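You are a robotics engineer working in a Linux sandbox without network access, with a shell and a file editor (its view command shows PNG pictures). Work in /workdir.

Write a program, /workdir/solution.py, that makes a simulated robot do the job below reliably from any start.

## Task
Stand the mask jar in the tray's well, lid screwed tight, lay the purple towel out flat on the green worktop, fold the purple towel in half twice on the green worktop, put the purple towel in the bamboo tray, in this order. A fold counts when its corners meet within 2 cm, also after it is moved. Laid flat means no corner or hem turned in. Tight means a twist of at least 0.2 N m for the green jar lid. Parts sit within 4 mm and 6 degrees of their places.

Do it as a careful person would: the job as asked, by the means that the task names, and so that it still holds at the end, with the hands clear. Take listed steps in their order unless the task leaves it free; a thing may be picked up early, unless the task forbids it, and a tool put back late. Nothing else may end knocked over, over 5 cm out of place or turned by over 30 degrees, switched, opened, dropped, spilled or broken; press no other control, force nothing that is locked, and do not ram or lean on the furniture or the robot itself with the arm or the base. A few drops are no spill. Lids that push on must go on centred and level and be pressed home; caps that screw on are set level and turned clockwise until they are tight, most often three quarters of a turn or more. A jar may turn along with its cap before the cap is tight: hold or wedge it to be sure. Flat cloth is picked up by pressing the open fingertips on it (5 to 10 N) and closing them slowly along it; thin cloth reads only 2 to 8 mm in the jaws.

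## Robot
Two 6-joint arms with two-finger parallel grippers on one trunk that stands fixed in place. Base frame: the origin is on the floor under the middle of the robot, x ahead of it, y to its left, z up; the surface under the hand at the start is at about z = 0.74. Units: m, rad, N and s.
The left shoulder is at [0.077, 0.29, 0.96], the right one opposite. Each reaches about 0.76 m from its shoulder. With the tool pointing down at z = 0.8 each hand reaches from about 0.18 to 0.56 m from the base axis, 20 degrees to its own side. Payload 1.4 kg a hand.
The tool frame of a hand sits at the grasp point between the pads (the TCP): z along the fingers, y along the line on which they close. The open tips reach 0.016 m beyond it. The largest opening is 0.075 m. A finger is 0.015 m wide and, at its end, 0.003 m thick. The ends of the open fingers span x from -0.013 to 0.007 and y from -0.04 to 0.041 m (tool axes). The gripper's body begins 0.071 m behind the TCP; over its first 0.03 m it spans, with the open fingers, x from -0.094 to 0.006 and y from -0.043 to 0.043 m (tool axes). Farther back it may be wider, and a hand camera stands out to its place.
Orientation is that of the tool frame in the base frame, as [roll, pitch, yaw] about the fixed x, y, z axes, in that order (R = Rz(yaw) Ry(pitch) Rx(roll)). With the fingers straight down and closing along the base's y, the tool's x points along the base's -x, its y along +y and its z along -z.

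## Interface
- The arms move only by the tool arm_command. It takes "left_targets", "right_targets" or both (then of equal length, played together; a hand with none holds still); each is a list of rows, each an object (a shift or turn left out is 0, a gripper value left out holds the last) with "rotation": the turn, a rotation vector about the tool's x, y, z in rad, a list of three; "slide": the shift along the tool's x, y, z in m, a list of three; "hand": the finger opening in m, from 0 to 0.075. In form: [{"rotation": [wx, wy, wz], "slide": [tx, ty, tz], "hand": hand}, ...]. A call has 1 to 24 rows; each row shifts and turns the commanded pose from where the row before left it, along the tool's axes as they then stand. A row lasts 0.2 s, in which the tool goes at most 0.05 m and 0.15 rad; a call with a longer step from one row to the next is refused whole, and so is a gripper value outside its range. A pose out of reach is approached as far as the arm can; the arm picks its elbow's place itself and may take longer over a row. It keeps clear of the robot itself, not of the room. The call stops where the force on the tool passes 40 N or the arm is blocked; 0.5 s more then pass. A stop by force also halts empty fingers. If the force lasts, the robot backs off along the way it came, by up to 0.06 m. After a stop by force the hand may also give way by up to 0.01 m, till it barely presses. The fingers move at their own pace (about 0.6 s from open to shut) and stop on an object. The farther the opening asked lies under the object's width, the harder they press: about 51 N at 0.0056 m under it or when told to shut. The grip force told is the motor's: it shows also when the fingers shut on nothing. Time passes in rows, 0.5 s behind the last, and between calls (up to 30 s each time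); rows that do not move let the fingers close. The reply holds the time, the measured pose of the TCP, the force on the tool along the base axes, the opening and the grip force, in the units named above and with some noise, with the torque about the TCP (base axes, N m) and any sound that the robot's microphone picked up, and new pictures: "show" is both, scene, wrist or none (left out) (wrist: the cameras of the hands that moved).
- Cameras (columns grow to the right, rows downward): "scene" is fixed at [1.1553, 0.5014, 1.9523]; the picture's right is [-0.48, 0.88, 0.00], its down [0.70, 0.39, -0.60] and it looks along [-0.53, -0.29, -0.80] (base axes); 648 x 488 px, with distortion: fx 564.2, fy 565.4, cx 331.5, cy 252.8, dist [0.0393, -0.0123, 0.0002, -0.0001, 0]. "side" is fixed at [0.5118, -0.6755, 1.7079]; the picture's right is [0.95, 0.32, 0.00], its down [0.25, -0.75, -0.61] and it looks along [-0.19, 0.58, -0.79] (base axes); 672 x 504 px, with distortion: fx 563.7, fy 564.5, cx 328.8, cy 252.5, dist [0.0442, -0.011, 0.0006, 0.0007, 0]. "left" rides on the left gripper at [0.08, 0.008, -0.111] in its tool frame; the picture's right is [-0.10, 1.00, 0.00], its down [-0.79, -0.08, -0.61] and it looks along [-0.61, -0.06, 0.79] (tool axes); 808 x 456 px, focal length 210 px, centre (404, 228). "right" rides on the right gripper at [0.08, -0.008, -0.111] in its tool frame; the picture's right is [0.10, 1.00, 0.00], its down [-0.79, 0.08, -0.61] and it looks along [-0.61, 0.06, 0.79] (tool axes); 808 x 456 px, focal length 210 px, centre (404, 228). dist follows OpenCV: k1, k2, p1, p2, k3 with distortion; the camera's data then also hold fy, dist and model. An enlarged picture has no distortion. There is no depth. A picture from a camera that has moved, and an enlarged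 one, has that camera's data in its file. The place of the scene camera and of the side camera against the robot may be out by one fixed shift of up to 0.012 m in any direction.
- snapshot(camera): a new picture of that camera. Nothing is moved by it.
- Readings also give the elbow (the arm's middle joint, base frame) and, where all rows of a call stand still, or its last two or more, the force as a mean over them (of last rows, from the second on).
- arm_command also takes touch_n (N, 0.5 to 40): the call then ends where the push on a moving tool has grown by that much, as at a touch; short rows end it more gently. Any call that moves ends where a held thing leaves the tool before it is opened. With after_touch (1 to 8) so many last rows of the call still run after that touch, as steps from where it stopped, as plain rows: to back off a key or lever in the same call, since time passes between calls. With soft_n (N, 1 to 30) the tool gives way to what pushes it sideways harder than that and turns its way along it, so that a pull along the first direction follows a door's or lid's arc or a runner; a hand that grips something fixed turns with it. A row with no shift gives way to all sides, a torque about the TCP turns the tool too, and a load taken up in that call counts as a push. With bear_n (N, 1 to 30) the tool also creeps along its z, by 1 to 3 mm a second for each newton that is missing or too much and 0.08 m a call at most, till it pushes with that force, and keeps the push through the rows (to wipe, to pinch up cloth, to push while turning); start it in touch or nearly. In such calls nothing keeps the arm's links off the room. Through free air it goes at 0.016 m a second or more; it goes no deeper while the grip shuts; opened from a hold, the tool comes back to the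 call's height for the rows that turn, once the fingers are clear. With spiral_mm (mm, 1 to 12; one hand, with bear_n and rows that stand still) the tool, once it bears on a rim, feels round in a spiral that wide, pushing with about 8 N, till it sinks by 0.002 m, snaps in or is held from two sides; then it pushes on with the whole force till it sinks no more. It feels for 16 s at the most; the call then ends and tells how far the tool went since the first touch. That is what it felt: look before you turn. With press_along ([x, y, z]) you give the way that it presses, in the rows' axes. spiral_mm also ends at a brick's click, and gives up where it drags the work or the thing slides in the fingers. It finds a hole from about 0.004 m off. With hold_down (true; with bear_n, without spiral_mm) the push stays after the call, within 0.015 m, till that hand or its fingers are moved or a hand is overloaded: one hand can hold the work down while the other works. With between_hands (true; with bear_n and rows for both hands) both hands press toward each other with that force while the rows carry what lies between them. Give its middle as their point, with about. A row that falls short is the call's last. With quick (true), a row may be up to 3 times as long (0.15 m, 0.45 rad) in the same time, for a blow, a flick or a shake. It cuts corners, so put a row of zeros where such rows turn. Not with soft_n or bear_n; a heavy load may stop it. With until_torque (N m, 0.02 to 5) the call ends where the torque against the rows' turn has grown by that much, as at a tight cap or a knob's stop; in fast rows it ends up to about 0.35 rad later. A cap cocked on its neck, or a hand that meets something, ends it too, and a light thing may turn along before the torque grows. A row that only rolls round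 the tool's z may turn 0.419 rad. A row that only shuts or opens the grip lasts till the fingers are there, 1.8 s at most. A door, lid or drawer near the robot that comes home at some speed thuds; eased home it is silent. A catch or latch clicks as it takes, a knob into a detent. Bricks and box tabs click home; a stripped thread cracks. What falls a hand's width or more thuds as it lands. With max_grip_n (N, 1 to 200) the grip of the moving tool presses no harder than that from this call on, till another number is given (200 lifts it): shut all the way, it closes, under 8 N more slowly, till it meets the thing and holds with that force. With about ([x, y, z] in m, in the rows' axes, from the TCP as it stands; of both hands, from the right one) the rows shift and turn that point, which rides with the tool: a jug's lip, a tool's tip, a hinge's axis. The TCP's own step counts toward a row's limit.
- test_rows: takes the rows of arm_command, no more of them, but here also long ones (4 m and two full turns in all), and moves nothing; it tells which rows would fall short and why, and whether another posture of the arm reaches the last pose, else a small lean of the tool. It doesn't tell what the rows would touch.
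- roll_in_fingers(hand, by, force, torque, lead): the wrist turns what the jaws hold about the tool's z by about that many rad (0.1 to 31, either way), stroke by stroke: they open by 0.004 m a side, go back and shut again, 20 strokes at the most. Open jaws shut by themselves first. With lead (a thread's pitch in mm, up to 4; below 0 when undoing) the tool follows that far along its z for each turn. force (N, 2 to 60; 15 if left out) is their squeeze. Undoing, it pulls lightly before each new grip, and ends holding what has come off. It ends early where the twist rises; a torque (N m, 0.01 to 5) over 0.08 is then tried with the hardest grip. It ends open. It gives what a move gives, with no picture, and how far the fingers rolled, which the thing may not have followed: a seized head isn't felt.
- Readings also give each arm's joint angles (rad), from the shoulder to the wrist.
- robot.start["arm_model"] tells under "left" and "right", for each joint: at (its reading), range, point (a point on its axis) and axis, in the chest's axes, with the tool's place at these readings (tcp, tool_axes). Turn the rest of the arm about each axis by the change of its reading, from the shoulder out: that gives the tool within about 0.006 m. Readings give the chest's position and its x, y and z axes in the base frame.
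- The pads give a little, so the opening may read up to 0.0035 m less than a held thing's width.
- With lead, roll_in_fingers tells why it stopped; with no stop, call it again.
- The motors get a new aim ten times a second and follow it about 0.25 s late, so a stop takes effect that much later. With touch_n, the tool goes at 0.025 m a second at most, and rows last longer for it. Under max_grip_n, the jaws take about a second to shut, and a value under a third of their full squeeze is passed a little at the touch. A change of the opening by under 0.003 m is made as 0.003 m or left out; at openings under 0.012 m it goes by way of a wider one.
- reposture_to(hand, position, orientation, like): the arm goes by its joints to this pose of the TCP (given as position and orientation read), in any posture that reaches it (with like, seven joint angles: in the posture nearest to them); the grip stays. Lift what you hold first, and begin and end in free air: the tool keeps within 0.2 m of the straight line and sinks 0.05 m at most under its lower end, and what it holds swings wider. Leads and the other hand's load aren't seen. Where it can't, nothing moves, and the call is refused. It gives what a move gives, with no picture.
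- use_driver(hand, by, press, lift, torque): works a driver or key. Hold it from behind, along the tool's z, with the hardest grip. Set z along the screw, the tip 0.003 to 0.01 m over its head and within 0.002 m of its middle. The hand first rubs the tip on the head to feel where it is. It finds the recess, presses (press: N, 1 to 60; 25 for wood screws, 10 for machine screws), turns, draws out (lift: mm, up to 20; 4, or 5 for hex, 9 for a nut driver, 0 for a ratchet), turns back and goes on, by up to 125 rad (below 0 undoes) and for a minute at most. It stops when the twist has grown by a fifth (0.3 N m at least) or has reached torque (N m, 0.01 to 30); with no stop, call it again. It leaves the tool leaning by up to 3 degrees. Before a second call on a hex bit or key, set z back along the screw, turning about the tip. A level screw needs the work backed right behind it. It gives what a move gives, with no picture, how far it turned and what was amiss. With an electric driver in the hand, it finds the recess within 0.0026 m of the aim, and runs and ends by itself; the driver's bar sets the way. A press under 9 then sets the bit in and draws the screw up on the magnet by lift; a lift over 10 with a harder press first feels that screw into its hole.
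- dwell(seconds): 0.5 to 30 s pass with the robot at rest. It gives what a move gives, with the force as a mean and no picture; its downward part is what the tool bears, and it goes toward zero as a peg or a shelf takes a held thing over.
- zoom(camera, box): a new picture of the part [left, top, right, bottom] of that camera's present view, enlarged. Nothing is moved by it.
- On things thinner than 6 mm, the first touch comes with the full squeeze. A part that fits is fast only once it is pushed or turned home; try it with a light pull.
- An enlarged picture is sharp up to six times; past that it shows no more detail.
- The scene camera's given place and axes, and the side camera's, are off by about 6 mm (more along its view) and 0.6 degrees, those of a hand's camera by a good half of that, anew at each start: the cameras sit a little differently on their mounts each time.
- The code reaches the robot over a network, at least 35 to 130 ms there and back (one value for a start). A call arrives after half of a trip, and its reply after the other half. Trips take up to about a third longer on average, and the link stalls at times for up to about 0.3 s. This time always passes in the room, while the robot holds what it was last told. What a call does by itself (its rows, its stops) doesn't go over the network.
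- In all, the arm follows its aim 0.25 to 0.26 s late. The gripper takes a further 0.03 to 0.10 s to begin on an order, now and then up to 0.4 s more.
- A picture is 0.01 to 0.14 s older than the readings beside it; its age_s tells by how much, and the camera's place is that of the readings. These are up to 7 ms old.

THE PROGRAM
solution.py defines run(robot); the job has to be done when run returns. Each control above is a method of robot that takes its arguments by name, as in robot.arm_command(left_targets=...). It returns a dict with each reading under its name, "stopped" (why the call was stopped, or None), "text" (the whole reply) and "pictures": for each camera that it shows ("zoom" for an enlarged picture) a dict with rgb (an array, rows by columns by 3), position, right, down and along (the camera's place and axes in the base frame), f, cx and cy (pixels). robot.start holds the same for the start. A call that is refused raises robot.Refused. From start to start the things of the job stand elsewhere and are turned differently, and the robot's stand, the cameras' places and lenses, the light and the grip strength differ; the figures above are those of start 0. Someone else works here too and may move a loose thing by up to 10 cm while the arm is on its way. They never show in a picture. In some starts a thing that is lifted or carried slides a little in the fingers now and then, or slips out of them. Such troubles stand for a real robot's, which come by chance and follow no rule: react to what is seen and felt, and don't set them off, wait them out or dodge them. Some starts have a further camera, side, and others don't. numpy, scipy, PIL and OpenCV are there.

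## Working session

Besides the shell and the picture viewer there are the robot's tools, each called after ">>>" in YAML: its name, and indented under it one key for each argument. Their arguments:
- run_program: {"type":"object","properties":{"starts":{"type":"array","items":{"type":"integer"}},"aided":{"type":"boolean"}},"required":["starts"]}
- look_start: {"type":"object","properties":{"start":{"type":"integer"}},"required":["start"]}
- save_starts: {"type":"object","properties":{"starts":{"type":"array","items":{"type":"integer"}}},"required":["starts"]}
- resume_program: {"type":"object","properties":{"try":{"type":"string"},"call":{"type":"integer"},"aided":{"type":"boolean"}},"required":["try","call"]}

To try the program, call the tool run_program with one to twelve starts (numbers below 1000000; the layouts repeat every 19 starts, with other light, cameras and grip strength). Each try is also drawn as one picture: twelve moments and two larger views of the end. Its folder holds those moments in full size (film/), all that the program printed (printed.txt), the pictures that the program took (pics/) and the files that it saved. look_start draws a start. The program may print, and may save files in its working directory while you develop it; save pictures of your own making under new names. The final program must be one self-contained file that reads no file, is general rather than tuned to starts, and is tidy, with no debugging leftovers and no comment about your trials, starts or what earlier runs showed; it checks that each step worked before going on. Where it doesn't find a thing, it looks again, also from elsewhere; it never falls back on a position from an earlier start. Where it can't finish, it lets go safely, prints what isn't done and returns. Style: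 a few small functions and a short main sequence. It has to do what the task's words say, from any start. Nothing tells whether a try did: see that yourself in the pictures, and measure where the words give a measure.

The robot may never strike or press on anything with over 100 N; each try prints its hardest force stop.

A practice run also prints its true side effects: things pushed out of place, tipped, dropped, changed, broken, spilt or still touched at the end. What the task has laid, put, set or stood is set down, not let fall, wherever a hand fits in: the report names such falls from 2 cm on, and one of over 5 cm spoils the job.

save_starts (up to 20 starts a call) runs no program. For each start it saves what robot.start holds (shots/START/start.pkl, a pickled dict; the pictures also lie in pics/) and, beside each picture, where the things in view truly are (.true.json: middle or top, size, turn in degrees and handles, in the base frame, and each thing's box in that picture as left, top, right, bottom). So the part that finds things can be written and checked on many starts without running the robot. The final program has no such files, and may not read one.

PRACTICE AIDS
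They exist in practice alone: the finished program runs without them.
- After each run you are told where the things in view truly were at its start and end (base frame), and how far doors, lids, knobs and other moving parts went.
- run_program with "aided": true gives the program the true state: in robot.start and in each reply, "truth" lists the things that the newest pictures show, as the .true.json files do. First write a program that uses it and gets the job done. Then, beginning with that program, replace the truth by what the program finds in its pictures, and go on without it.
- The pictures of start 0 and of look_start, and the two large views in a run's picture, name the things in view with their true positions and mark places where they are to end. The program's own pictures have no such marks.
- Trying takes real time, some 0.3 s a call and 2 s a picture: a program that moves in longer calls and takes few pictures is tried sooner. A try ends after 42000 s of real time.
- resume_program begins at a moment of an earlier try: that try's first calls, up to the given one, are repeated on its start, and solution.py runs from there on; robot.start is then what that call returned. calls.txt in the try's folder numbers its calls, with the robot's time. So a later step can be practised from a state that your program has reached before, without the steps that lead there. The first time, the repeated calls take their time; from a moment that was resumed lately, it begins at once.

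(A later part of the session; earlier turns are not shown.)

View /workdir/pics/m.png

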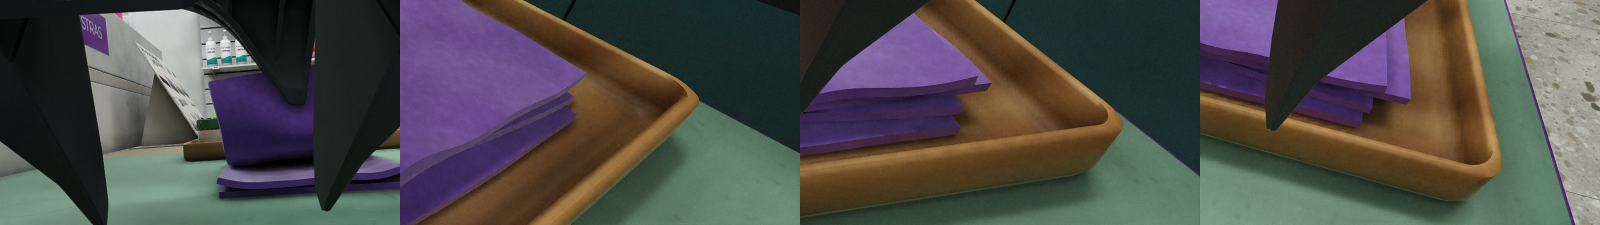

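>>> run_program:
  starts: [0,8,12,13,16,17,18,21,22,24,25,30]
  aided: true

```text
start 0: the program ran to its end; ended at 1321 s after 768 calls; force stops 0; side effects: none; picture: runs/114_start0/film.png
truly, at the start (base frame, m): mask jar middle [0.412, 0.37, 0.764], turned 0.0 degrees; green jar lid middle [0.506, 0.371, 0.747], turned 146.0 degrees; purple towel middle [0.357, 0.093, 0.764], its own corners [[0.27, 0.072, 0.743], [0.391, -0.031, 0.743], [0.471, 0.134, 0.743], [0.257, 0.111, 0.765]], 26% lying open; green worktop top [0.435, -0.012, 0.74], turned -90.0 degrees; tray top [0.301, -0.348, 0.745], turned -90.0 degrees; bamboo tray middle [0.337, -0.348, 0.753], turned -90.0 degrees
truly, at the end (base frame, m): mask jar middle [0.538, -0.238, 0.778], turned -146.0 degrees; green jar lid middle [0.538, -0.24, 0.8], turned 177.0 degrees; purple towel middle [0.415, -0.058, 0.751], its own corners [[0.477, 0.067, 0.743], [0.476, 0.069, 0.749], [0.474, 0.032, 0.757], [0.483, 0.005, 0.761]], 29% lying open; green worktop top [0.435, -0.012, 0.74], turned -90.0 degrees; tray top [0.369, -0.226, 0.754], turned -93.0 degrees; compact lid middle [0.305, 0.57, 0.814], turned to -0.0 degrees (shut 0.0, open 115.0); blush compact middle [0.305, 0.57, 0.805], turned -90.0 degrees; tester wipe middle [0.404, 0.517, 0.804], its own corners [[0.373, 0.55, 0.803], [0.375, 0.49, 0.803], [0.435, 0.484, 0.803], [0.433, 0.544, 0.803]], 100% lying open; stray mascara middle [0.395, 0.63, 0.86], turned 0.0 degrees; pink scent flask middle [0.275, -0.633, 0.774], turned -85.0 degrees; bamboo tray middle [0.406, -0.229, 0.762], turned -93.0 degrees; atomiser pump middle [0.425, -0.653, 0.782], turned -90.0 degrees; tester brush middle [0.338, 0.687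, 0.808], turned 86.0 degrees; purple scent flask middle [0.291, -0.703, 0.774], turned -87.0 degrees; glass cloth middle [0.538, 0.588, 0.803], its own corners [[0.459, 0.66, 0.804], [0.467, 0.512, 0.803], [0.614, 0.517, 0.803], [0.606, 0.665, 0.803]], 100% lying open; atomiser pump middle [0.425, -0.703, 0.782], turned -90.0 degrees
truly, parts that move: compact lid turns from 0 (shut) to 115 (open) degrees: -0 at the start, -0 to -0 on the way, -0 at the end; shaker cup turns from 0 (shut) to 360 (open) degrees: -0 at the start, -0 to -0 on the way, -0 at the end
Trying again: the fingers missed the towel
Trying again: the towel was not found
Trying again: the fingers missed the towel
Trying again: the fingers missed the towel

start 8: the program ran to its end; ended at 1283 s after 807 calls; force stops 0; side effects: none; picture: runs/114_start8/film.png
truly, at the start (base frame, m): mask jar middle [0.354, 0.429, 0.764], turned 153.0 degrees; green jar lid middle [0.437, 0.304, 0.747], turned 157.0 degrees; purple towel middle [0.411, 0.114, 0.766], its own corners [[0.325, 0.094, 0.743], [0.444, -0.008, 0.743], [0.517, 0.142, 0.748], [0.324, 0.095, 0.792]], 24% lying open; green worktop top [0.485, 0.038, 0.74], turned -90.0 degrees; tray top [0.351, -0.298, 0.745], turned -90.0 degrees; bamboo tray middle [0.387, -0.298, 0.753], turned -90.0 degrees; tester wipe middle [0.454, 0.567, 0.804], its own corners [[0.423, 0.6, 0.803], [0.425, 0.54, 0.803], [0.485, 0.534, 0.803], [0.483, 0.594, 0.803]], 100% lying open; compact lid middle [0.355, 0.62, 0.814], turned to -0.0 degrees (shut 0.0, open 115.0); blush compact middle [0.355, 0.62, 0.805], turned -90.0 degrees
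truly, at the end (base frame, m): mask jar middle [0.519, -0.302, 0.769], turned 25.0 degrees; green jar lid middle [0.519, -0.302, 0.791], turned 164.0 degrees; purple towel middle [0.418, -0.054, 0.754], its own corners [[0.468, 0.07, 0.743], [0.465, 0.071, 0.752], [0.523, -0.032, 0.749], [0.535, -0.048, 0.744]], 29% lying open; green worktop top [0.485, 0.038, 0.74], turned -90.0 degrees; tray top [0.35, -0.309, 0.745], turned -87.0 degrees; compact lid middle [0.355, 0.62, 0.814], turned to -0.0 degrees (shut 0.0, open 115.0); pink scent flask middle [0.325, -0.583, 0.774], turned -85.0 degrees; bamboo tray middle [0.387, -0.308, 0.753], turned -87.0 degrees; blush compact middle [0.355, 0.62, 0.805], turned -90.0 degrees; tester wipe middle [0.454, 0.567, 0.804], its own corners [[0.423, 0.6, 0.803], [0.425, 0.54, 0.803], [0.485, 0.534, 0.803], [0.483, 0.594, 0.803]], 100% lying open; purple scent flask middle [0.341, -0.653, 0.774], turned -87.0 degrees; atomiser pump middle [0.475, -0.603, 0.782], turned -90.0 degrees; stray mascara middle [0.445, 0.68, 0.86], turned 0.0 degrees; atomiser pump middle [0.475, -0.653, 0.782], turned -90.0 degrees; pump holder middle [0.475, -0.653, 0.769], turned -90.0 degrees; teal scent flask middle [0.333, -0.722, 0.774], turned -97.0 degrees
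truly, parts that move: compact lid turns from 0 (shut) to 115 (open) degrees: -0 at the start, -0 to -0 on the way, -0 at the end; shaker cup turns from 0 (shut) to 360 (open) degrees: -0 at the start, -0 to -0 on the way, -0 at the end
Trying again: the fingers missed the towel
Trying again: the fingers missed the towel
Trying again: the fingers missed the towel
Trying again: the fingers missed the towel

start 12: the program ran to its end; ended at 1784 s after 1094 calls; force stops 0; side effects: none; picture: runs/114_start12/film.png
truly, at the start (base frame, m): mask jar middle [0.484, 0.354, 0.764], turned 58.0 degrees; green jar lid middle [0.19, 0.397, 0.747], turned -4.0 degrees; purple towel middle [0.372, 0.141, 0.764], its own corners [[0.296, 0.06, 0.743], [0.467, 0.053, 0.743], [0.499, 0.21, 0.747], [0.288, 0.091, 0.762]], 26% lying open; green worktop top [0.435, 0.038, 0.74], turned -90.0 degrees; tray top [0.301, -0.298, 0.745], turned -90.0 degrees; compact lid middle [0.305, 0.62, 0.814], turned to -0.0 degrees (shut 0.0, open 115.0); blush compact middle [0.305, 0.62, 0.805], turned -90.0 degrees; tester wipe middle [0.404, 0.567, 0.804], its own corners [[0.373, 0.6, 0.803], [0.375, 0.54, 0.803], [0.435, 0.534, 0.803], [0.433, 0.594, 0.803]], 100% lying open; stray mascara middle [0.395, 0.68, 0.86], turned 0.0 degrees; bamboo tray middle [0.337, -0.298, 0.753], turned -90.0 degrees; tester brush middle [0.338, 0.737, 0.808], turned 86.0 degrees; tester brush middle [0.338, 0.777, 0.808], turned 86.0 degrees; glass cloth middle [0.538, 0.638, 0.803], its own corners [[0.459, 0.71, 0.804], [0.467, 0.562, 0.803], [0.614, 0.567, 0.803], [0.606, 0.715, 0.803]], 100% lying open
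truly, at the end (base frame, m): mask jar middle [0.47, -0.308, 0.769], turned -105.0 degrees; green jar lid middle [0.47, -0.308, 0.791], turned 26.0 degrees; purple towel middle [0.291, -0.325, 0.757], its own corners [[0.182, -0.255, 0.748], [0.181, -0.286, 0.754], [0.18, -0.282, 0.759], [0.192, -0.269, 0.768]], 28% lying open; green worktop top [0.435, 0.038, 0.74], turned -90.0 degrees; tray top [0.3, -0.317, 0.745], turned -87.0 degrees; bamboo tray middle [0.337, -0.315, 0.753], turned -87.0 degrees; tester wipe middle [0.404, 0.567, 0.804], its own corners [[0.373, 0.6, 0.803], [0.375, 0.54, 0.803], [0.435, 0.534, 0.803], [0.433, 0.594, 0.803]], 100% lying open; compact lid middle [0.305, 0.62, 0.814], turned to -0.0 degrees (shut 0.0, open 115.0); blush compact middle [0.305, 0.62, 0.805], turned -90.0 degrees; pink scent flask middle [0.275, -0.583, 0.774], turned -85.0 degrees; atomiser pump middle [0.425, -0.603, 0.782], turned -90.0 degrees; stray mascara middle [0.395, 0.68, 0.86], turned 0.0 degrees; purple scent flask middle [0.291, -0.653, 0.774], turned -87.0 degrees; atomiser pump middle [0.425, -0.653, 0.782], turned -90.0 degrees; pump holder middle [0.425, -0.653, 0.769], turned -90.0 degrees; tester brush middle [0.338, 0.737, 0.808], turned 86.0 degrees
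truly, parts that move: compact lid turns from 0 (shut) to 115 (open) degrees: -0 at the start, -0 to -0 on the way, -0 at the end
Trying again: the towel was not found
Trying again: a hand was stopped on its way
Trying again: a hand was stopped on its way
Trying again: a hand was stopped on its way
Trying again: a hand was stopped on its way

start 13: the program ran to its end; ended at 1630 s after 915 calls; force stops 1, the hardest at 50 N; side effects: none; picture: runs/114_start13/film.png
truly, at the start (base frame, m): mask jar middle [0.328, 0.376, 0.764], turned -78.0 degrees; green jar lid middle [0.495, 0.354, 0.747], turned 57.0 degrees; purple towel middle [0.368, 0.01, 0.766], its own corners [[0.296, -0.061, 0.743], [0.461, -0.083, 0.743], [0.45, 0.109, 0.743], [0.284, -0.035, 0.769]], 26% lying open; green worktop top [0.435, -0.012, 0.74], turned -90.0 degrees; tray top [0.301, -0.348, 0.745], turned -90.0 degrees; compact lid middle [0.305, 0.57, 0.814], turned to -0.0 degrees (shut 0.0, open 115.0); blush compact middle [0.305, 0.57, 0.805], turned -90.0 degrees; tester wipe middle [0.404, 0.517, 0.804], its own corners [[0.373, 0.55, 0.803], [0.375, 0.49, 0.803], [0.435, 0.484, 0.803], [0.433, 0.544, 0.803]], 100% lying open; stray mascara middle [0.395, 0.63, 0.86], turned 0.0 degrees; tester brush middle [0.338, 0.687, 0.808], turned 86.0 degrees; bamboo tray middle [0.337, -0.348, 0.753], turned -90.0 degrees; tester brush middle [0.338, 0.727, 0.808], turned 86.0 degrees; glass cloth middle [0.538, 0.588, 0.803], its own corners [[0.459, 0.66, 0.804], [0.467, 0.512, 0.803], [0.614, 0.517, 0.803], [0.606, 0.665, 0.803]], 100% lying open
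truly, at the end (base frame, m): mask jar middle [0.471, -0.356, 0.769], turned -159.0 degrees; green jar lid middle [0.471, -0.356, 0.791], turned 125.0 degrees; purple towel middle [0.43, -0.115, 0.755], its own corners [[0.477, 0.005, 0.743], [0.481, 0.009, 0.757], [0.544, -0.104, 0.747], [0.546, -0.131, 0.743]], 30% lying open; green worktop top [0.435, -0.012, 0.74], turned -90.0 degrees; tray top [0.301, -0.359, 0.745], turned -89.0 degrees; compact lid middle [0.305, 0.57, 0.814], turned to -0.0 degrees (shut 0.0, open 115.0); tester wipe middle [0.404, 0.517, 0.804], its own corners [[0.373, 0.55, 0.803], [0.375, 0.49, 0.803], [0.435, 0.484, 0.803], [0.433, 0.544, 0.803]], 100% lying open; blush compact middle [0.305, 0.57, 0.805], turned -90.0 degrees; bamboo tray middle [0.338, -0.359, 0.753], turned -89.0 degrees; stray mascara middle [0.395, 0.63, 0.86], turned 0.0 degrees; pink scent flask middle [0.275, -0.633, 0.774], turned -85.0 degrees; tester brush middle [0.338, 0.687, 0.808], turned 86.0 degrees; atomiser pump middle [0.425, -0.653, 0.782], turned -90.0 degrees; glass cloth middle [0.538, 0.588, 0.803], its own corners [[0.459, 0.66, 0.804], [0.467, 0.512, 0.803], [0.614, 0.517, 0.803], [0.606, 0.665, 0.803]], 100% lying open; purple scent flask middle [0.291, -0.703, 0.774], turned -87.0 degrees; tester brush middle [0.338, 0.727, 0.808], turned 86.0 degrees
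truly, parts that move: compact lid turns from 0 (shut) to 115 (open) degrees: -0 at the start, -0 to -0 on the way, -0 at the end; shaker cup turns from 0 (shut) to 360 (open) degrees: -0 at the start, -0 to -0 on the way, -0 at the end
Trying again: the towel was not found
Trying again: the fingers missed the towel
Trying again: the towel was not found

start 16: the program ran to its end; ended at 621 s after 398 calls; force stops 2, the hardest at 40 N; side effects: none; picture: runs/114_start16/film.png
truly, at the start (base frame, m): mask jar middle [0.365, 0.344, 0.764], turned -161.0 degrees; green jar lid middle [0.238, 0.479, 0.747], turned -127.0 degrees; purple towel middle [0.407, 0.213, 0.765], its own corners [[0.326, 0.16, 0.743], [0.48, 0.102, 0.743], [0.52, 0.29, 0.743], [0.307, 0.196, 0.777]], 27% lying open; green worktop top [0.435, 0.088, 0.74], turned -90.0 degrees; tray top [0.301, -0.248, 0.745], turned -90.0 degrees; bamboo tray middle [0.337, -0.248, 0.753], turned -90.0 degrees; tester wipe middle [0.404, 0.617, 0.804], its own corners [[0.373, 0.65, 0.803], [0.375, 0.59, 0.803], [0.435, 0.584, 0.803], [0.433, 0.644, 0.803]], 100% lying open; compact lid middle [0.305, 0.67, 0.814], turned to -0.0 degrees (shut 0.0, open 115.0); blush compact middle [0.305, 0.67, 0.805], turned -90.0 degrees
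truly, at the end (base frame, m): mask jar middle [0.471, -0.247, 0.769], turned 84.0 degrees; green jar lid middle [0.471, -0.247, 0.79], turned -134.0 degrees; purple towel middle [0.29, -0.248, 0.757], its own corners [[0.182, -0.191, 0.758], [0.19, -0.191, 0.767], [0.182, -0.207, 0.748], [0.177, -0.204, 0.757]], 26% lying open; green worktop top [0.435, 0.088, 0.74], turned -90.0 degrees; tray top [0.301, -0.248, 0.745], turned -90.0 degrees; pink scent flask middle [0.275, -0.533, 0.774], turned -85.0 degrees; atomiser pump middle [0.425, -0.553, 0.782], turned -90.0 degrees; purple scent flask middle [0.291, -0.603, 0.774], turned -87.0 degrees; bamboo tray middle [0.337, -0.247, 0.753], turned -90.0 degrees; tester wipe middle [0.404, 0.617, 0.804], its own corners [[0.373, 0.65, 0.803], [0.375, 0.59, 0.803], [0.435, 0.584, 0.803], [0.433, 0.644, 0.803]], 100% lying open; atomiser pump middle [0.425, -0.603, 0.782], turned -90.0 degrees; compact lid middle [0.305, 0.67, 0.814], turned to -0.0 degrees (shut 0.0, open 115.0); blush compact middle [0.305, 0.67, 0.805], turned -90.0 degrees; pump holder middle [0.425, -0.603, 0.769], turned -90.0 degrees; teal scent flask middle [0.283, -0.672, 0.774], turned -97.0 degrees; atomiser pump middle [0.425, -0.653, 0.782], turned -90.0 degrees
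truly, parts that move: compact lid turns from 0 (shut) to 115 (open) degrees: -0 at the start, -0 to -0 on the way, -0 at the end

start 17: the program ran to its end; ended at 1602 s after 949 calls; force stops 0; side effects: none; picture: runs/114_start17/film.png
truly, at the start (base frame, m): mask jar middle [0.545, 0.267, 0.764], turned -86.0 degrees; green jar lid middle [0.253, 0.324, 0.747], turned 68.0 degrees; purple towel middle [0.439, 0.132, 0.765], its own corners [[0.364, 0.059, 0.743], [0.528, 0.044, 0.743], [0.533, 0.218, 0.766], [0.354, 0.078, 0.773]], 26% lying open; green worktop top [0.435, 0.038, 0.74], turned -90.0 degrees; tray top [0.301, -0.298, 0.745], turned -90.0 degrees; compact lid middle [0.305, 0.62, 0.814], turned to -0.0 degrees (shut 0.0, open 115.0); blush compact middle [0.305, 0.62, 0.805], turned -90.0 degrees; tester wipe middle [0.404, 0.567, 0.804], its own corners [[0.373, 0.6, 0.803], [0.375, 0.54, 0.803], [0.435, 0.534, 0.803], [0.433, 0.594, 0.803]], 100% lying open; stray mascara middle [0.395, 0.68, 0.86], turned 0.0 degrees; tester brush middle [0.338, 0.737, 0.808], turned 86.0 degrees; bamboo tray middle [0.337, -0.298, 0.753], turned -90.0 degrees; tester brush middle [0.338, 0.777, 0.808], turned 86.0 degrees; glass cloth middle [0.538, 0.638, 0.803], its own corners [[0.459, 0.71, 0.804], [0.467, 0.562, 0.803], [0.614, 0.567, 0.803], [0.606, 0.715, 0.803]], 100% lying open
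truly, at the end (base frame, m): mask jar middle [0.469, -0.309, 0.769], turned 102.0 degrees; green jar lid middle [0.469, -0.309, 0.791], turned 68.0 degrees; purple towel middle [0.297, -0.319, 0.758], its own corners [[0.19, -0.259, 0.758], [0.202, -0.253, 0.767], [0.189, -0.259, 0.75], [0.188, -0.271, 0.754]], 26% lying open; green worktop top [0.435, 0.038, 0.74], turned -90.0 degrees; tray top [0.3, -0.315, 0.745], turned -88.0 degrees; tester wipe middle [0.404, 0.567, 0.804], its own corners [[0.373, 0.6, 0.803], [0.375, 0.54, 0.803], [0.435, 0.534, 0.803], [0.433, 0.594, 0.803]], 100% lying open; bamboo tray middle [0.336, -0.313, 0.753], turned -88.0 degrees; compact lid middle [0.305, 0.62, 0.814], turned to -0.0 degrees (shut 0.0, open 115.0); blush compact middle [0.305, 0.62, 0.805], turned -90.0 degrees; pink scent flask middle [0.275, -0.583, 0.774], turned -85.0 degrees; atomiser pump middle [0.425, -0.603, 0.782], turned -90.0 degrees; stray mascara middle [0.395, 0.68, 0.86], turned 0.0 degrees; purple scent flask middle [0.291, -0.653, 0.774], turned -87.0 degrees; atomiser pump middle [0.425, -0.653, 0.782], turned -90.0 degrees; pump holder middle [0.425, -0.653, 0.769], turned -90.0 degrees; atomiser pump middle [0.425, -0.703, 0.782], turned -90.0 degrees
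truly, parts that move: compact lid turns from 0 (shut) to 115 (open) degrees: -0 at the start, -0 to -0 on the way, -0 at the end; shaker cup turns from 0 (shut) to 360 (open) degrees: -0 at the start, -0 to -0 on the way, -0 at the end; 30 second key slides from 0 (shut) to 2 (open) mm: -0 at the start, -0 to -0 on the way, -0 at the end
Trying again: the towel was not found

start 18: the program ran to its end; ended at 1345 s after 811 calls; force stops 0; side effects: none; picture: runs/114_start18/film.png
truly, at the start (base frame, m): mask jar middle [0.497, 0.258, 0.764], turned 128.0 degrees; green jar lid middle [0.583, 0.413, 0.747], turned -122.0 degrees; purple towel middle [0.464, 0.122, 0.765], its own corners [[0.378, 0.099, 0.743], [0.499, -0.004, 0.743], [0.568, 0.149, 0.743], [0.366, 0.103, 0.778]], 26% lying open; green worktop top [0.435, 0.038, 0.74], turned -90.0 degrees; tray top [0.301, -0.298, 0.745], turned -90.0 degrees; compact lid middle [0.305, 0.62, 0.814], turned to -0.0 degrees (shut 0.0, open 115.0); blush compact middle [0.305, 0.62, 0.805], turned -90.0 degrees; tester wipe middle [0.404, 0.567, 0.804], its own corners [[0.373, 0.6, 0.803], [0.375, 0.54, 0.803], [0.435, 0.534, 0.803], [0.433, 0.594, 0.803]], 100% lying open; stray mascara middle [0.395, 0.68, 0.86], turned 0.0 degrees; bamboo tray middle [0.337, -0.298, 0.753], turned -90.0 degrees; tester brush middle [0.338, 0.737, 0.808], turned 86.0 degrees; tester brush middle [0.338, 0.777, 0.808], turned 86.0 degrees; glass cloth middle [0.538, 0.638, 0.803], its own corners [[0.459, 0.71, 0.804], [0.467, 0.562, 0.803], [0.614, 0.567, 0.803], [0.606, 0.715, 0.803]], 100% lying open
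truly, at the end (base frame, m): mask jar middle [0.471, -0.302, 0.769], turned -5.0 degrees; green jar lid middle [0.471, -0.302, 0.791], turned -127.0 degrees; purple towel middle [0.293, -0.308, 0.757], its own corners [[0.185, -0.244, 0.757], [0.202, -0.237, 0.769], [0.189, -0.252, 0.748], [0.185, -0.253, 0.754]], 27% lying open; green worktop top [0.435, 0.038, 0.74], turned -90.0 degrees; tray top [0.301, -0.306, 0.745], turned -89.0 degrees; bamboo tray middle [0.337, -0.305, 0.753], turned -89.0 degrees; tester wipe middle [0.404, 0.567, 0.804], its own corners [[0.373, 0.6, 0.803], [0.375, 0.54, 0.803], [0.435, 0.534, 0.803], [0.433, 0.594, 0.803]], 100% lying open; pink scent flask middle [0.275, -0.583, 0.774], turned -85.0 degrees; compact lid middle [0.305, 0.62, 0.814], turned to -0.0 degrees (shut 0.0, open 115.0); blush compact middle [0.305, 0.62, 0.805], turned -90.0 degrees; atomiser pump middle [0.425, -0.603, 0.782], turned -90.0 degrees; stray mascara middle [0.395, 0.68, 0.86], turned 0.0 degrees; purple scent flask middle [0.291, -0.653, 0.774], turned -87.0 degrees; atomiser pump middle [0.425, -0.653, 0.782], turned -90.0 degrees; pump holder middle [0.425, -0.653, 0.769], turned -90.0 degrees; atomiser pump middle [0.425, -0.703, 0.782], turned -90.0 degrees
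truly, parts that move: compact lid turns from 0 (shut) to 115 (open) degrees: -0 at the start, -0 to -0 on the way, -0 at the end; shaker cup turns from 0 (shut) to 360 (open) degrees: -0 at the start, -0 to -0 on the way, -0 at the end; power switch turns from -12 (shut) to 12 (open) degrees: -12 at the start, -12 to -12 on the way, -12 at the end

start 21: the program ran to its end; ended at 1186 s after 737 calls; force stops 0; side effects: none; picture: runs/114_start21/film.png
truly, at the start (base frame, m): mask jar middle [0.554, 0.383, 0.764], turned -53.0 degrees; green jar lid middle [0.461, 0.219, 0.747], turned -75.0 degrees; purple towel middle [0.354, 0.099, 0.764], its own corners [[0.278, 0.022, 0.743], [0.45, 0.011, 0.743], [0.445, 0.189, 0.754], [0.276, 0.038, 0.772]], 27% lying open; green worktop top [0.435, -0.012, 0.74], turned -90.0 degrees; tray top [0.301, -0.348, 0.745], turned -90.0 degrees; compact lid middle [0.305, 0.57, 0.814], turned to -0.0 degrees (shut 0.0, open 115.0); blush compact middle [0.305, 0.57, 0.805], turned -90.0 degrees; tester wipe middle [0.404, 0.517, 0.804], its own corners [[0.373, 0.55, 0.803], [0.375, 0.49, 0.803], [0.435, 0.484, 0.803], [0.433, 0.544, 0.803]], 100% lying open; stray mascara middle [0.395, 0.63, 0.86], turned 0.0 degrees; tester brush middle [0.338, 0.687, 0.808], turned 86.0 degrees; tester brush middle [0.338, 0.727, 0.808], turned 86.0 degrees; bamboo tray middle [0.337, -0.348, 0.753], turned -90.0 degrees; glass cloth middle [0.538, 0.588, 0.803], its own corners [[0.459, 0.66, 0.804], [0.467, 0.512, 0.803], [0.614, 0.517, 0.803], [0.606, 0.665, 0.803]], 100% lying open
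truly, at the end (base frame, m): mask jar middle [0.47, -0.349, 0.769], turned 126.0 degrees; green jar lid middle [0.47, -0.349, 0.791], turned -108.0 degrees; purple towel middle [0.435, -0.098, 0.756], its own corners [[0.484, 0.026, 0.743], [0.474, 0.033, 0.746], [0.539, -0.08, 0.743], [0.544, -0.133, 0.743]], 29% lying open; green worktop top [0.435, -0.012, 0.74], turned -90.0 degrees; tray top [0.301, -0.348, 0.745], turned -90.0 degrees; compact lid middle [0.305, 0.57, 0.814], turned to -0.0 degrees (shut 0.0, open 115.0); blush compact middle [0.305, 0.57, 0.805], turned -90.0 degrees; tester wipe middle [0.404, 0.517, 0.804], its own corners [[0.373, 0.55, 0.803], [0.375, 0.49, 0.803], [0.435, 0.484, 0.803], [0.433, 0.544, 0.803]], 100% lying open; bamboo tray middle [0.337, -0.349, 0.753], turned -90.0 degrees; stray mascara middle [0.395, 0.63, 0.86], turned 0.0 degrees; pink scent flask middle [0.275, -0.633, 0.774], turned -85.0 degrees; tester brush middle [0.338, 0.687, 0.808], turned 86.0 degrees; atomiser pump middle [0.425, -0.653, 0.782], turned -90.0 degrees; glass cloth middle [0.538, 0.588, 0.803], its own corners [[0.459, 0.66, 0.804], [0.467, 0.512, 0.803], [0.614, 0.517, 0.803], [0.606, 0.665, 0.803]], 100% lying open; purple scent flask middle [0.291, -0.703, 0.774], turned -87.0 degrees; tester brush middle [0.338, 0.727, 0.808], turned 86.0 degrees
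truly, parts that move: compact lid turns from 0 (shut) to 115 (open) degrees: -0 at the start, -0 to -0 on the way, -0 at the end; shaker cup turns from 0 (shut) to 360 (open) degrees: -0 at the start, -0 to -0 on the way, -0 at the end
Trying again: the towel was not found
Trying again: the fingers missed the towel

start 22: the program ran to its end; ended at 1788 s after 913 calls; force stops 0; side effects: none; picture: runs/114_start22/film.png
truly, at the start (base frame, m): mask jar middle [0.559, 0.282, 0.764], turned 117.0 degrees; green jar lid middle [0.297, 0.427, 0.747], turned 39.0 degrees; purple towel middle [0.525, 0.118, 0.764], its own corners [[0.438, 0.046, 0.743], [0.606, 0.015, 0.743], [0.593, 0.191, 0.762], [0.436, 0.079, 0.773]], 26% lying open; green worktop top [0.535, 0.038, 0.74], turned -90.0 degrees; tray top [0.401, -0.298, 0.745], turned -90.0 degrees; compact lid middle [0.405, 0.62, 0.814], turned to -0.0 degrees (shut 0.0, open 115.0); blush compact middle [0.405, 0.62, 0.805], turned -90.0 degrees; tester wipe middle [0.504, 0.567, 0.804], its own corners [[0.473, 0.6, 0.803], [0.475, 0.54, 0.803], [0.535, 0.534, 0.803], [0.533, 0.594, 0.803]], 100% lying open; stray mascara middle [0.495, 0.68, 0.86], turned 0.0 degrees; tester brush middle [0.438, 0.737, 0.808], turned 86.0 degrees; bamboo tray middle [0.437, -0.298, 0.753], turned -90.0 degrees; tester brush middle [0.438, 0.777, 0.808], turned 86.0 degrees
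truly, at the end (base frame, m): mask jar middle [0.57, -0.303, 0.769], turned -72.0 degrees; green jar lid middle [0.57, -0.303, 0.791], turned 49.0 degrees; purple towel middle [0.337, 0.052, 0.755], its own corners [[0.517, 0.179, 0.752], [0.258, 0.234, 0.743], [0.34, -0.096, 0.743], [0.394, 0.029, 0.743]], 41% lying open; green worktop top [0.535, 0.038, 0.74], turned -90.0 degrees; tray top [0.401, -0.304, 0.745], turned -90.0 degrees; pink scent flask middle [0.375, -0.583, 0.774], turned -85.0 degrees; compact lid middle [0.405, 0.62, 0.814], turned to -0.0 degrees (shut 0.0, open 115.0); blush compact middle [0.405, 0.62, 0.805], turned -90.0 degrees; bamboo tray middle [0.437, -0.304, 0.753], turned -90.0 degrees; tester wipe middle [0.504, 0.567, 0.804], its own corners [[0.473, 0.6, 0.803], [0.475, 0.54, 0.803], [0.535, 0.534, 0.803], [0.533, 0.594, 0.803]], 100% lying open; purple scent flask middle [0.391, -0.653, 0.774], turned -87.0 degrees; atomiser pump middle [0.525, -0.603, 0.782], turned -90.0 degrees; stray mascara middle [0.495, 0.68, 0.86], turned 0.0 degrees; teal scent flask middle [0.383, -0.722, 0.774], turned -97.0 degrees; atomiser pump middle [0.525, -0.653, 0.782], turned -90.0 degrees; pump holder middle [0.525, -0.653, 0.769], turned -90.0 degrees
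truly, parts that move: compact lid turns from 0 (shut) to 115 (open) degrees: -0 at the start, -0 to -0 on the way, -0 at the end
Trying again: the fingers missed the towel
Trying again: the towel was not found
Trying again: the towel was not found
Trying again: the towel was not found
Trying again: the towel was not found
Trying again: the towel was not found

start 24: the program ran to its end; ended at 1634 s after 960 calls; force stops 0; side effects: none; picture: runs/114_start24/film.png
truly, at the start (base frame, m): mask jar middle [0.366, 0.229, 0.764], turned 138.0 degrees; green jar lid middle [0.389, 0.393, 0.747], turned 128.0 degrees; purple towel middle [0.415, 0.008, 0.766], its own corners [[0.326, -0.039, 0.743], [0.478, -0.104, 0.743], [0.521, 0.068, 0.743], [0.326, -0.022, 0.785]], 24% lying open; green worktop top [0.435, -0.012, 0.74], turned -90.0 degrees; tray top [0.301, -0.348, 0.745], turned -90.0 degrees; bamboo tray middle [0.337, -0.348, 0.753], turned -90.0 degrees; tester wipe middle [0.404, 0.517, 0.804], its own corners [[0.373, 0.55, 0.803], [0.375, 0.49, 0.803], [0.435, 0.484, 0.803], [0.433, 0.544, 0.803]], 100% lying open; compact lid middle [0.305, 0.57, 0.814], turned to -0.0 degrees (shut 0.0, open 115.0); blush compact middle [0.305, 0.57, 0.805], turned -90.0 degrees
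truly, at the end (base frame, m): mask jar middle [0.47, -0.345, 0.769], turned 35.0 degrees; green jar lid middle [0.47, -0.345, 0.791], turned 130.0 degrees; purple towel middle [0.288, -0.351, 0.758], its own corners [[0.183, -0.283, 0.749], [0.181, -0.297, 0.756], [0.18, -0.291, 0.764], [0.192, -0.286, 0.772]], 26% lying open; green worktop top [0.435, -0.012, 0.74], turned -90.0 degrees; tray top [0.301, -0.343, 0.745], turned -91.0 degrees; bamboo tray middle [0.337, -0.343, 0.753], turned -91.0 degrees; compact lid middle [0.305, 0.57, 0.814], turned to -0.0 degrees (shut 0.0, open 115.0); blush compact middle [0.305, 0.57, 0.805], turned -90.0 degrees; tester wipe middle [0.404, 0.517, 0.804], its own corners [[0.373, 0.55, 0.803], [0.375, 0.49, 0.803], [0.435, 0.484, 0.803], [0.433, 0.544, 0.803]], 100% lying open; stray mascara middle [0.395, 0.63, 0.86], turned 0.0 degrees; tester brush middle [0.338, 0.687, 0.808], turned 86.0 degrees; glass cloth middle [0.538, 0.588, 0.803], its own corners [[0.459, 0.66, 0.804], [0.467, 0.512, 0.803], [0.614, 0.517, 0.803], [0.606, 0.665, 0.803]], 100% lying open; tester brush middle [0.338, 0.727, 0.808], turned 86.0 degrees; pink scent flask middle [0.275, -0.633, 0.774], turned -85.0 degrees
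truly, parts that move: compact lid turns from 0 (shut) to 115 (open) degrees: -0 at the start, -0 to -0 on the way, -0 at the end; shaker cup turns from 0 (shut) to 360 (open) degrees: -0 at the start, -0 to -0 on the way, -0 at the end
Trying again: the towel was not found
Trying again: the fingers missed the towel
Trying again: the fingers missed the towel
Trying again: the fingers missed the towel
Trying again: the towel was not found
Trying again: the towel was not found
Trying again: the fingers missed the towel

start 25: the program ran to its end; ended at 1585 s after 845 calls; force stops 0; side effects: none; picture: runs/114_start25/film.png
truly, at the start (base frame, m): mask jar middle [0.444, 0.321, 0.764], turned 47.0 degrees; green jar lid middle [0.365, 0.188, 0.747], turned 69.0 degrees; purple towel middle [0.416, 0.055, 0.765], its own corners [[0.322, 0.017, 0.743], [0.462, -0.07, 0.743], [0.534, 0.103, 0.743], [0.313, 0.085, 0.762]], 26% lying open; green worktop top [0.435, -0.012, 0.74], turned -90.0 degrees; tray top [0.301, -0.348, 0.745], turned -90.0 degrees; compact lid middle [0.305, 0.57, 0.814], turned to -0.0 degrees (shut 0.0, open 115.0); blush compact middle [0.305, 0.57, 0.805], turned -90.0 degrees; tester wipe middle [0.404, 0.517, 0.804], its own corners [[0.373, 0.55, 0.803], [0.375, 0.49, 0.803], [0.435, 0.484, 0.803], [0.433, 0.544, 0.803]], 100% lying open; stray mascara middle [0.395, 0.63, 0.86], turned 0.0 degrees; tester brush middle [0.338, 0.687, 0.808], turned 86.0 degrees; bamboo tray middle [0.337, -0.348, 0.753], turned -90.0 degrees; tester brush middle [0.338, 0.727, 0.808], turned 86.0 degrees; glass cloth middle [0.538, 0.588, 0.803], its own corners [[0.459, 0.66, 0.804], [0.467, 0.512, 0.803], [0.614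, 0.517, 0.803], [0.606, 0.665, 0.803]], 100% lying open
truly, at the end (base frame, m): mask jar middle [0.471, -0.366, 0.769], turned -46.0 degrees; green jar lid middle [0.471, -0.366, 0.79], turned 109.0 degrees; purple towel middle [0.372, 0.046, 0.749], its own corners [[0.275, 0.229, 0.745], [0.551, 0.213, 0.743], [0.349, 0.042, 0.743], [0.338, -0.192, 0.746]], 57% lying open; green worktop top [0.435, -0.012, 0.74], turned -90.0 degrees; tray top [0.302, -0.379, 0.745], turned -86.0 degrees; compact lid middle [0.305, 0.57, 0.814], turned to -0.0 degrees (shut 0.0, open 115.0); tester wipe middle [0.404, 0.517, 0.804], its own corners [[0.373, 0.55, 0.803], [0.375, 0.49, 0.803], [0.435, 0.484, 0.803], [0.433, 0.544, 0.803]], 100% lying open; blush compact middle [0.305, 0.57, 0.805], turned -90.0 degrees; bamboo tray middle [0.339, -0.376, 0.753], turned -86.0 degrees; stray mascara middle [0.395, 0.63, 0.86], turned 0.0 degrees; pink scent flask middle [0.275, -0.633, 0.774], turned -85.0 degrees; atomiser pump middle [0.425, -0.653, 0.782], turned -90.0 degrees; tester brush middle [0.338, 0.687, 0.808], turned 86.0 degrees; purple scent flask middle [0.291, -0.703, 0.774], turned -87.0 degrees; glass cloth middle [0.538, 0.588, 0.803], its own corners [[0.459, 0.66, 0.804], [0.467, 0.512, 0.803], [0.614, 0.517, 0.803], [0.606, 0.665, 0.803]], 100% lying open; atomiser pump middle [0.425, -0.703, 0.782], turned -90.0 degrees
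truly, parts that move: compact lid turns from 0 (shut) to 115 (open) degrees: -0 at the start, -0 to -0 on the way, -0 at the end; shaker cup turns from 0 (shut) to 360 (open) degrees: -0 at the start, -0 to -0 on the way, -0 at the end
Trying again: the towel was not found
Trying again: the fingers missed the towel

start 30: the program ran to its end; ended at 1440 s after 926 calls; force stops 0; side effects: none; picture: runs/114_start30/film.png
truly, at the start (base frame, m): mask jar middle [0.498, 0.17, 0.764], turned 72.0 degrees; green jar lid middle [0.252, 0.165, 0.747], turned -137.0 degrees; purple towel middle [0.394, 0.081, 0.764], its own corners [[0.312, 0.024, 0.743], [0.472, -0.017, 0.743], [0.531, 0.095, 0.743], [0.301, 0.04, 0.759]], 26% lying open; green worktop top [0.435, -0.062, 0.74], turned -90.0 degrees; tray top [0.301, -0.397, 0.745], turned -90.0 degrees; bamboo tray middle [0.337, -0.397, 0.753], turned -90.0 degrees
truly, at the end (base frame, m): mask jar middle [0.47, -0.397, 0.769], turned -95.0 degrees; green jar lid middle [0.47, -0.397, 0.791], turned -101.0 degrees; purple towel middle [0.291, -0.403, 0.758], its own corners [[0.195, -0.339, 0.768], [0.186, -0.337, 0.756], [0.189, -0.351, 0.754], [0.191, -0.334, 0.751]], 25% lying open; green worktop top [0.435, -0.062, 0.74], turned -90.0 degrees; tray top [0.301, -0.398, 0.745], turned -90.0 degrees; bamboo tray middle [0.337, -0.398, 0.753], turned -90.0 degrees; compact lid middle [0.305, 0.52, 0.814], turned to -0.0 degrees (shut 0.0, open 115.0); blush compact middle [0.305, 0.52, 0.805], turned -90.0 degrees; tester wipe middle [0.404, 0.467, 0.804], its own corners [[0.373, 0.5, 0.803], [0.375, 0.44, 0.803], [0.435, 0.434, 0.803], [0.433, 0.494, 0.803]], 100%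 lying open; stray mascara middle [0.395, 0.58, 0.86], turned 0.0 degrees; tester brush middle [0.338, 0.637, 0.808], turned 86.0 degrees; tester brush middle [0.338, 0.677, 0.808], turned 86.0 degrees; glass cloth middle [0.538, 0.538, 0.803], its own corners [[0.459, 0.61, 0.804], [0.467, 0.462, 0.803], [0.614, 0.467, 0.803], [0.606, 0.615, 0.803]], 100% lying open; pink scent flask middle [0.275, -0.683, 0.774], turned -85.0 degrees
truly, parts that move: compact lid turns from 0 (shut) to 115 (open) degrees: -0 at the start, -0 to -0 on the way, -0 at the end; shaker cup turns from 0 (shut) to 360 (open) degrees: -0 at the start, -0 to -0 on the way, -0 at the end
```

```bash
cd /workdir/dev; ls; wc -l parts/*.py; ls /workdir; ls /workdir/tries | tail -15
```

```text
L.sh
ba.py
build.py
cal1.py
cal2.py
cal3.py
col.py
ds.pkl
ds.py
ds2.pkl
ds2.py
e_.py
ed.py
exp1.py
exp10.py
exp11.py
exp12.py
exp13.py
exp14.py
exp15.py
exp16.py
exp17.py
exp18.py
exp19.py
exp2.py
exp20.py
exp21.py
exp22.py
exp23.py
exp24.py
exp25.py
exp26.py
exp27.py
exp28.py
exp3.py
exp30.py
exp31.py
exp32.py
exp33.py
exp34.py
exp35.py
exp36.py
exp37.py
exp38.py
exp39.py
exp4.py
exp40.py
exp41.py
exp42.py
exp43.py
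exp44.py
exp45.py
exp46.py
exp47.py
exp48.py
exp49.py
exp5.py
exp50.py
exp51.py
exp52.py
exp53.py
exp54.py
exp55.py
exp56.py
exp57.py
exp58.py
exp59.py
exp6.py
exp60.py
exp61.py
exp62.py
exp63.py
exp64.py
exp65.py
exp66.py
exp67.py
exp68.py
exp69.py
exp7.py
exp70.py
exp71.py
exp72.py
exp73.py
exp74.py
exp75.py
exp76.py
exp8.py
exp9.py
fit1.py
fit2.py
fit3.py
free_ba.py
fs.sh
ft.py
ft1.py
ft2.py
ft3.py
ft4.py
harness.py
hs.py
js.sh
kin.py
lib.py
mc.py
mm.py
mo.py
mr.py
mv.py
mz.py
ov.py
pairs.pkl
parts
parts_090
parts_093
parts_097
parts_102
pf.py
q.py
r2.py
r3.py
r4.py
reach.py
sd.sh
sq.py
tcal.py
tik.py
tips.pkl
tips.py
ts.sh
util.py
v1.py
v10.py
v11.py
v12.py
v13.py
v14.py
v15.py
v16.py
v17.py
v18.py
v19.py
v2.py
v20.py
v21.py
v22.py
v23.py
v24.py
v25.py
v26.py
v27.py
v28.py
v3.py
v30.py
v31.py
v32.py
v33.py
v34.py
v35.py
v4.py
v5.py
v6.py
v7.py
v8.py
v9.py
  303 parts/a_motion.py
  353 parts/b_vision.py
  150 parts/c_things.py
  409 parts/d_jar.py
  305 parts/e_towel.py
  268 parts/f_fold.py
    5 parts/z_trace.py
 1793 total
dev
pics
runs
shots
solution.py
start0ls: cannot access '/workdir/tries': No such file or directory
```

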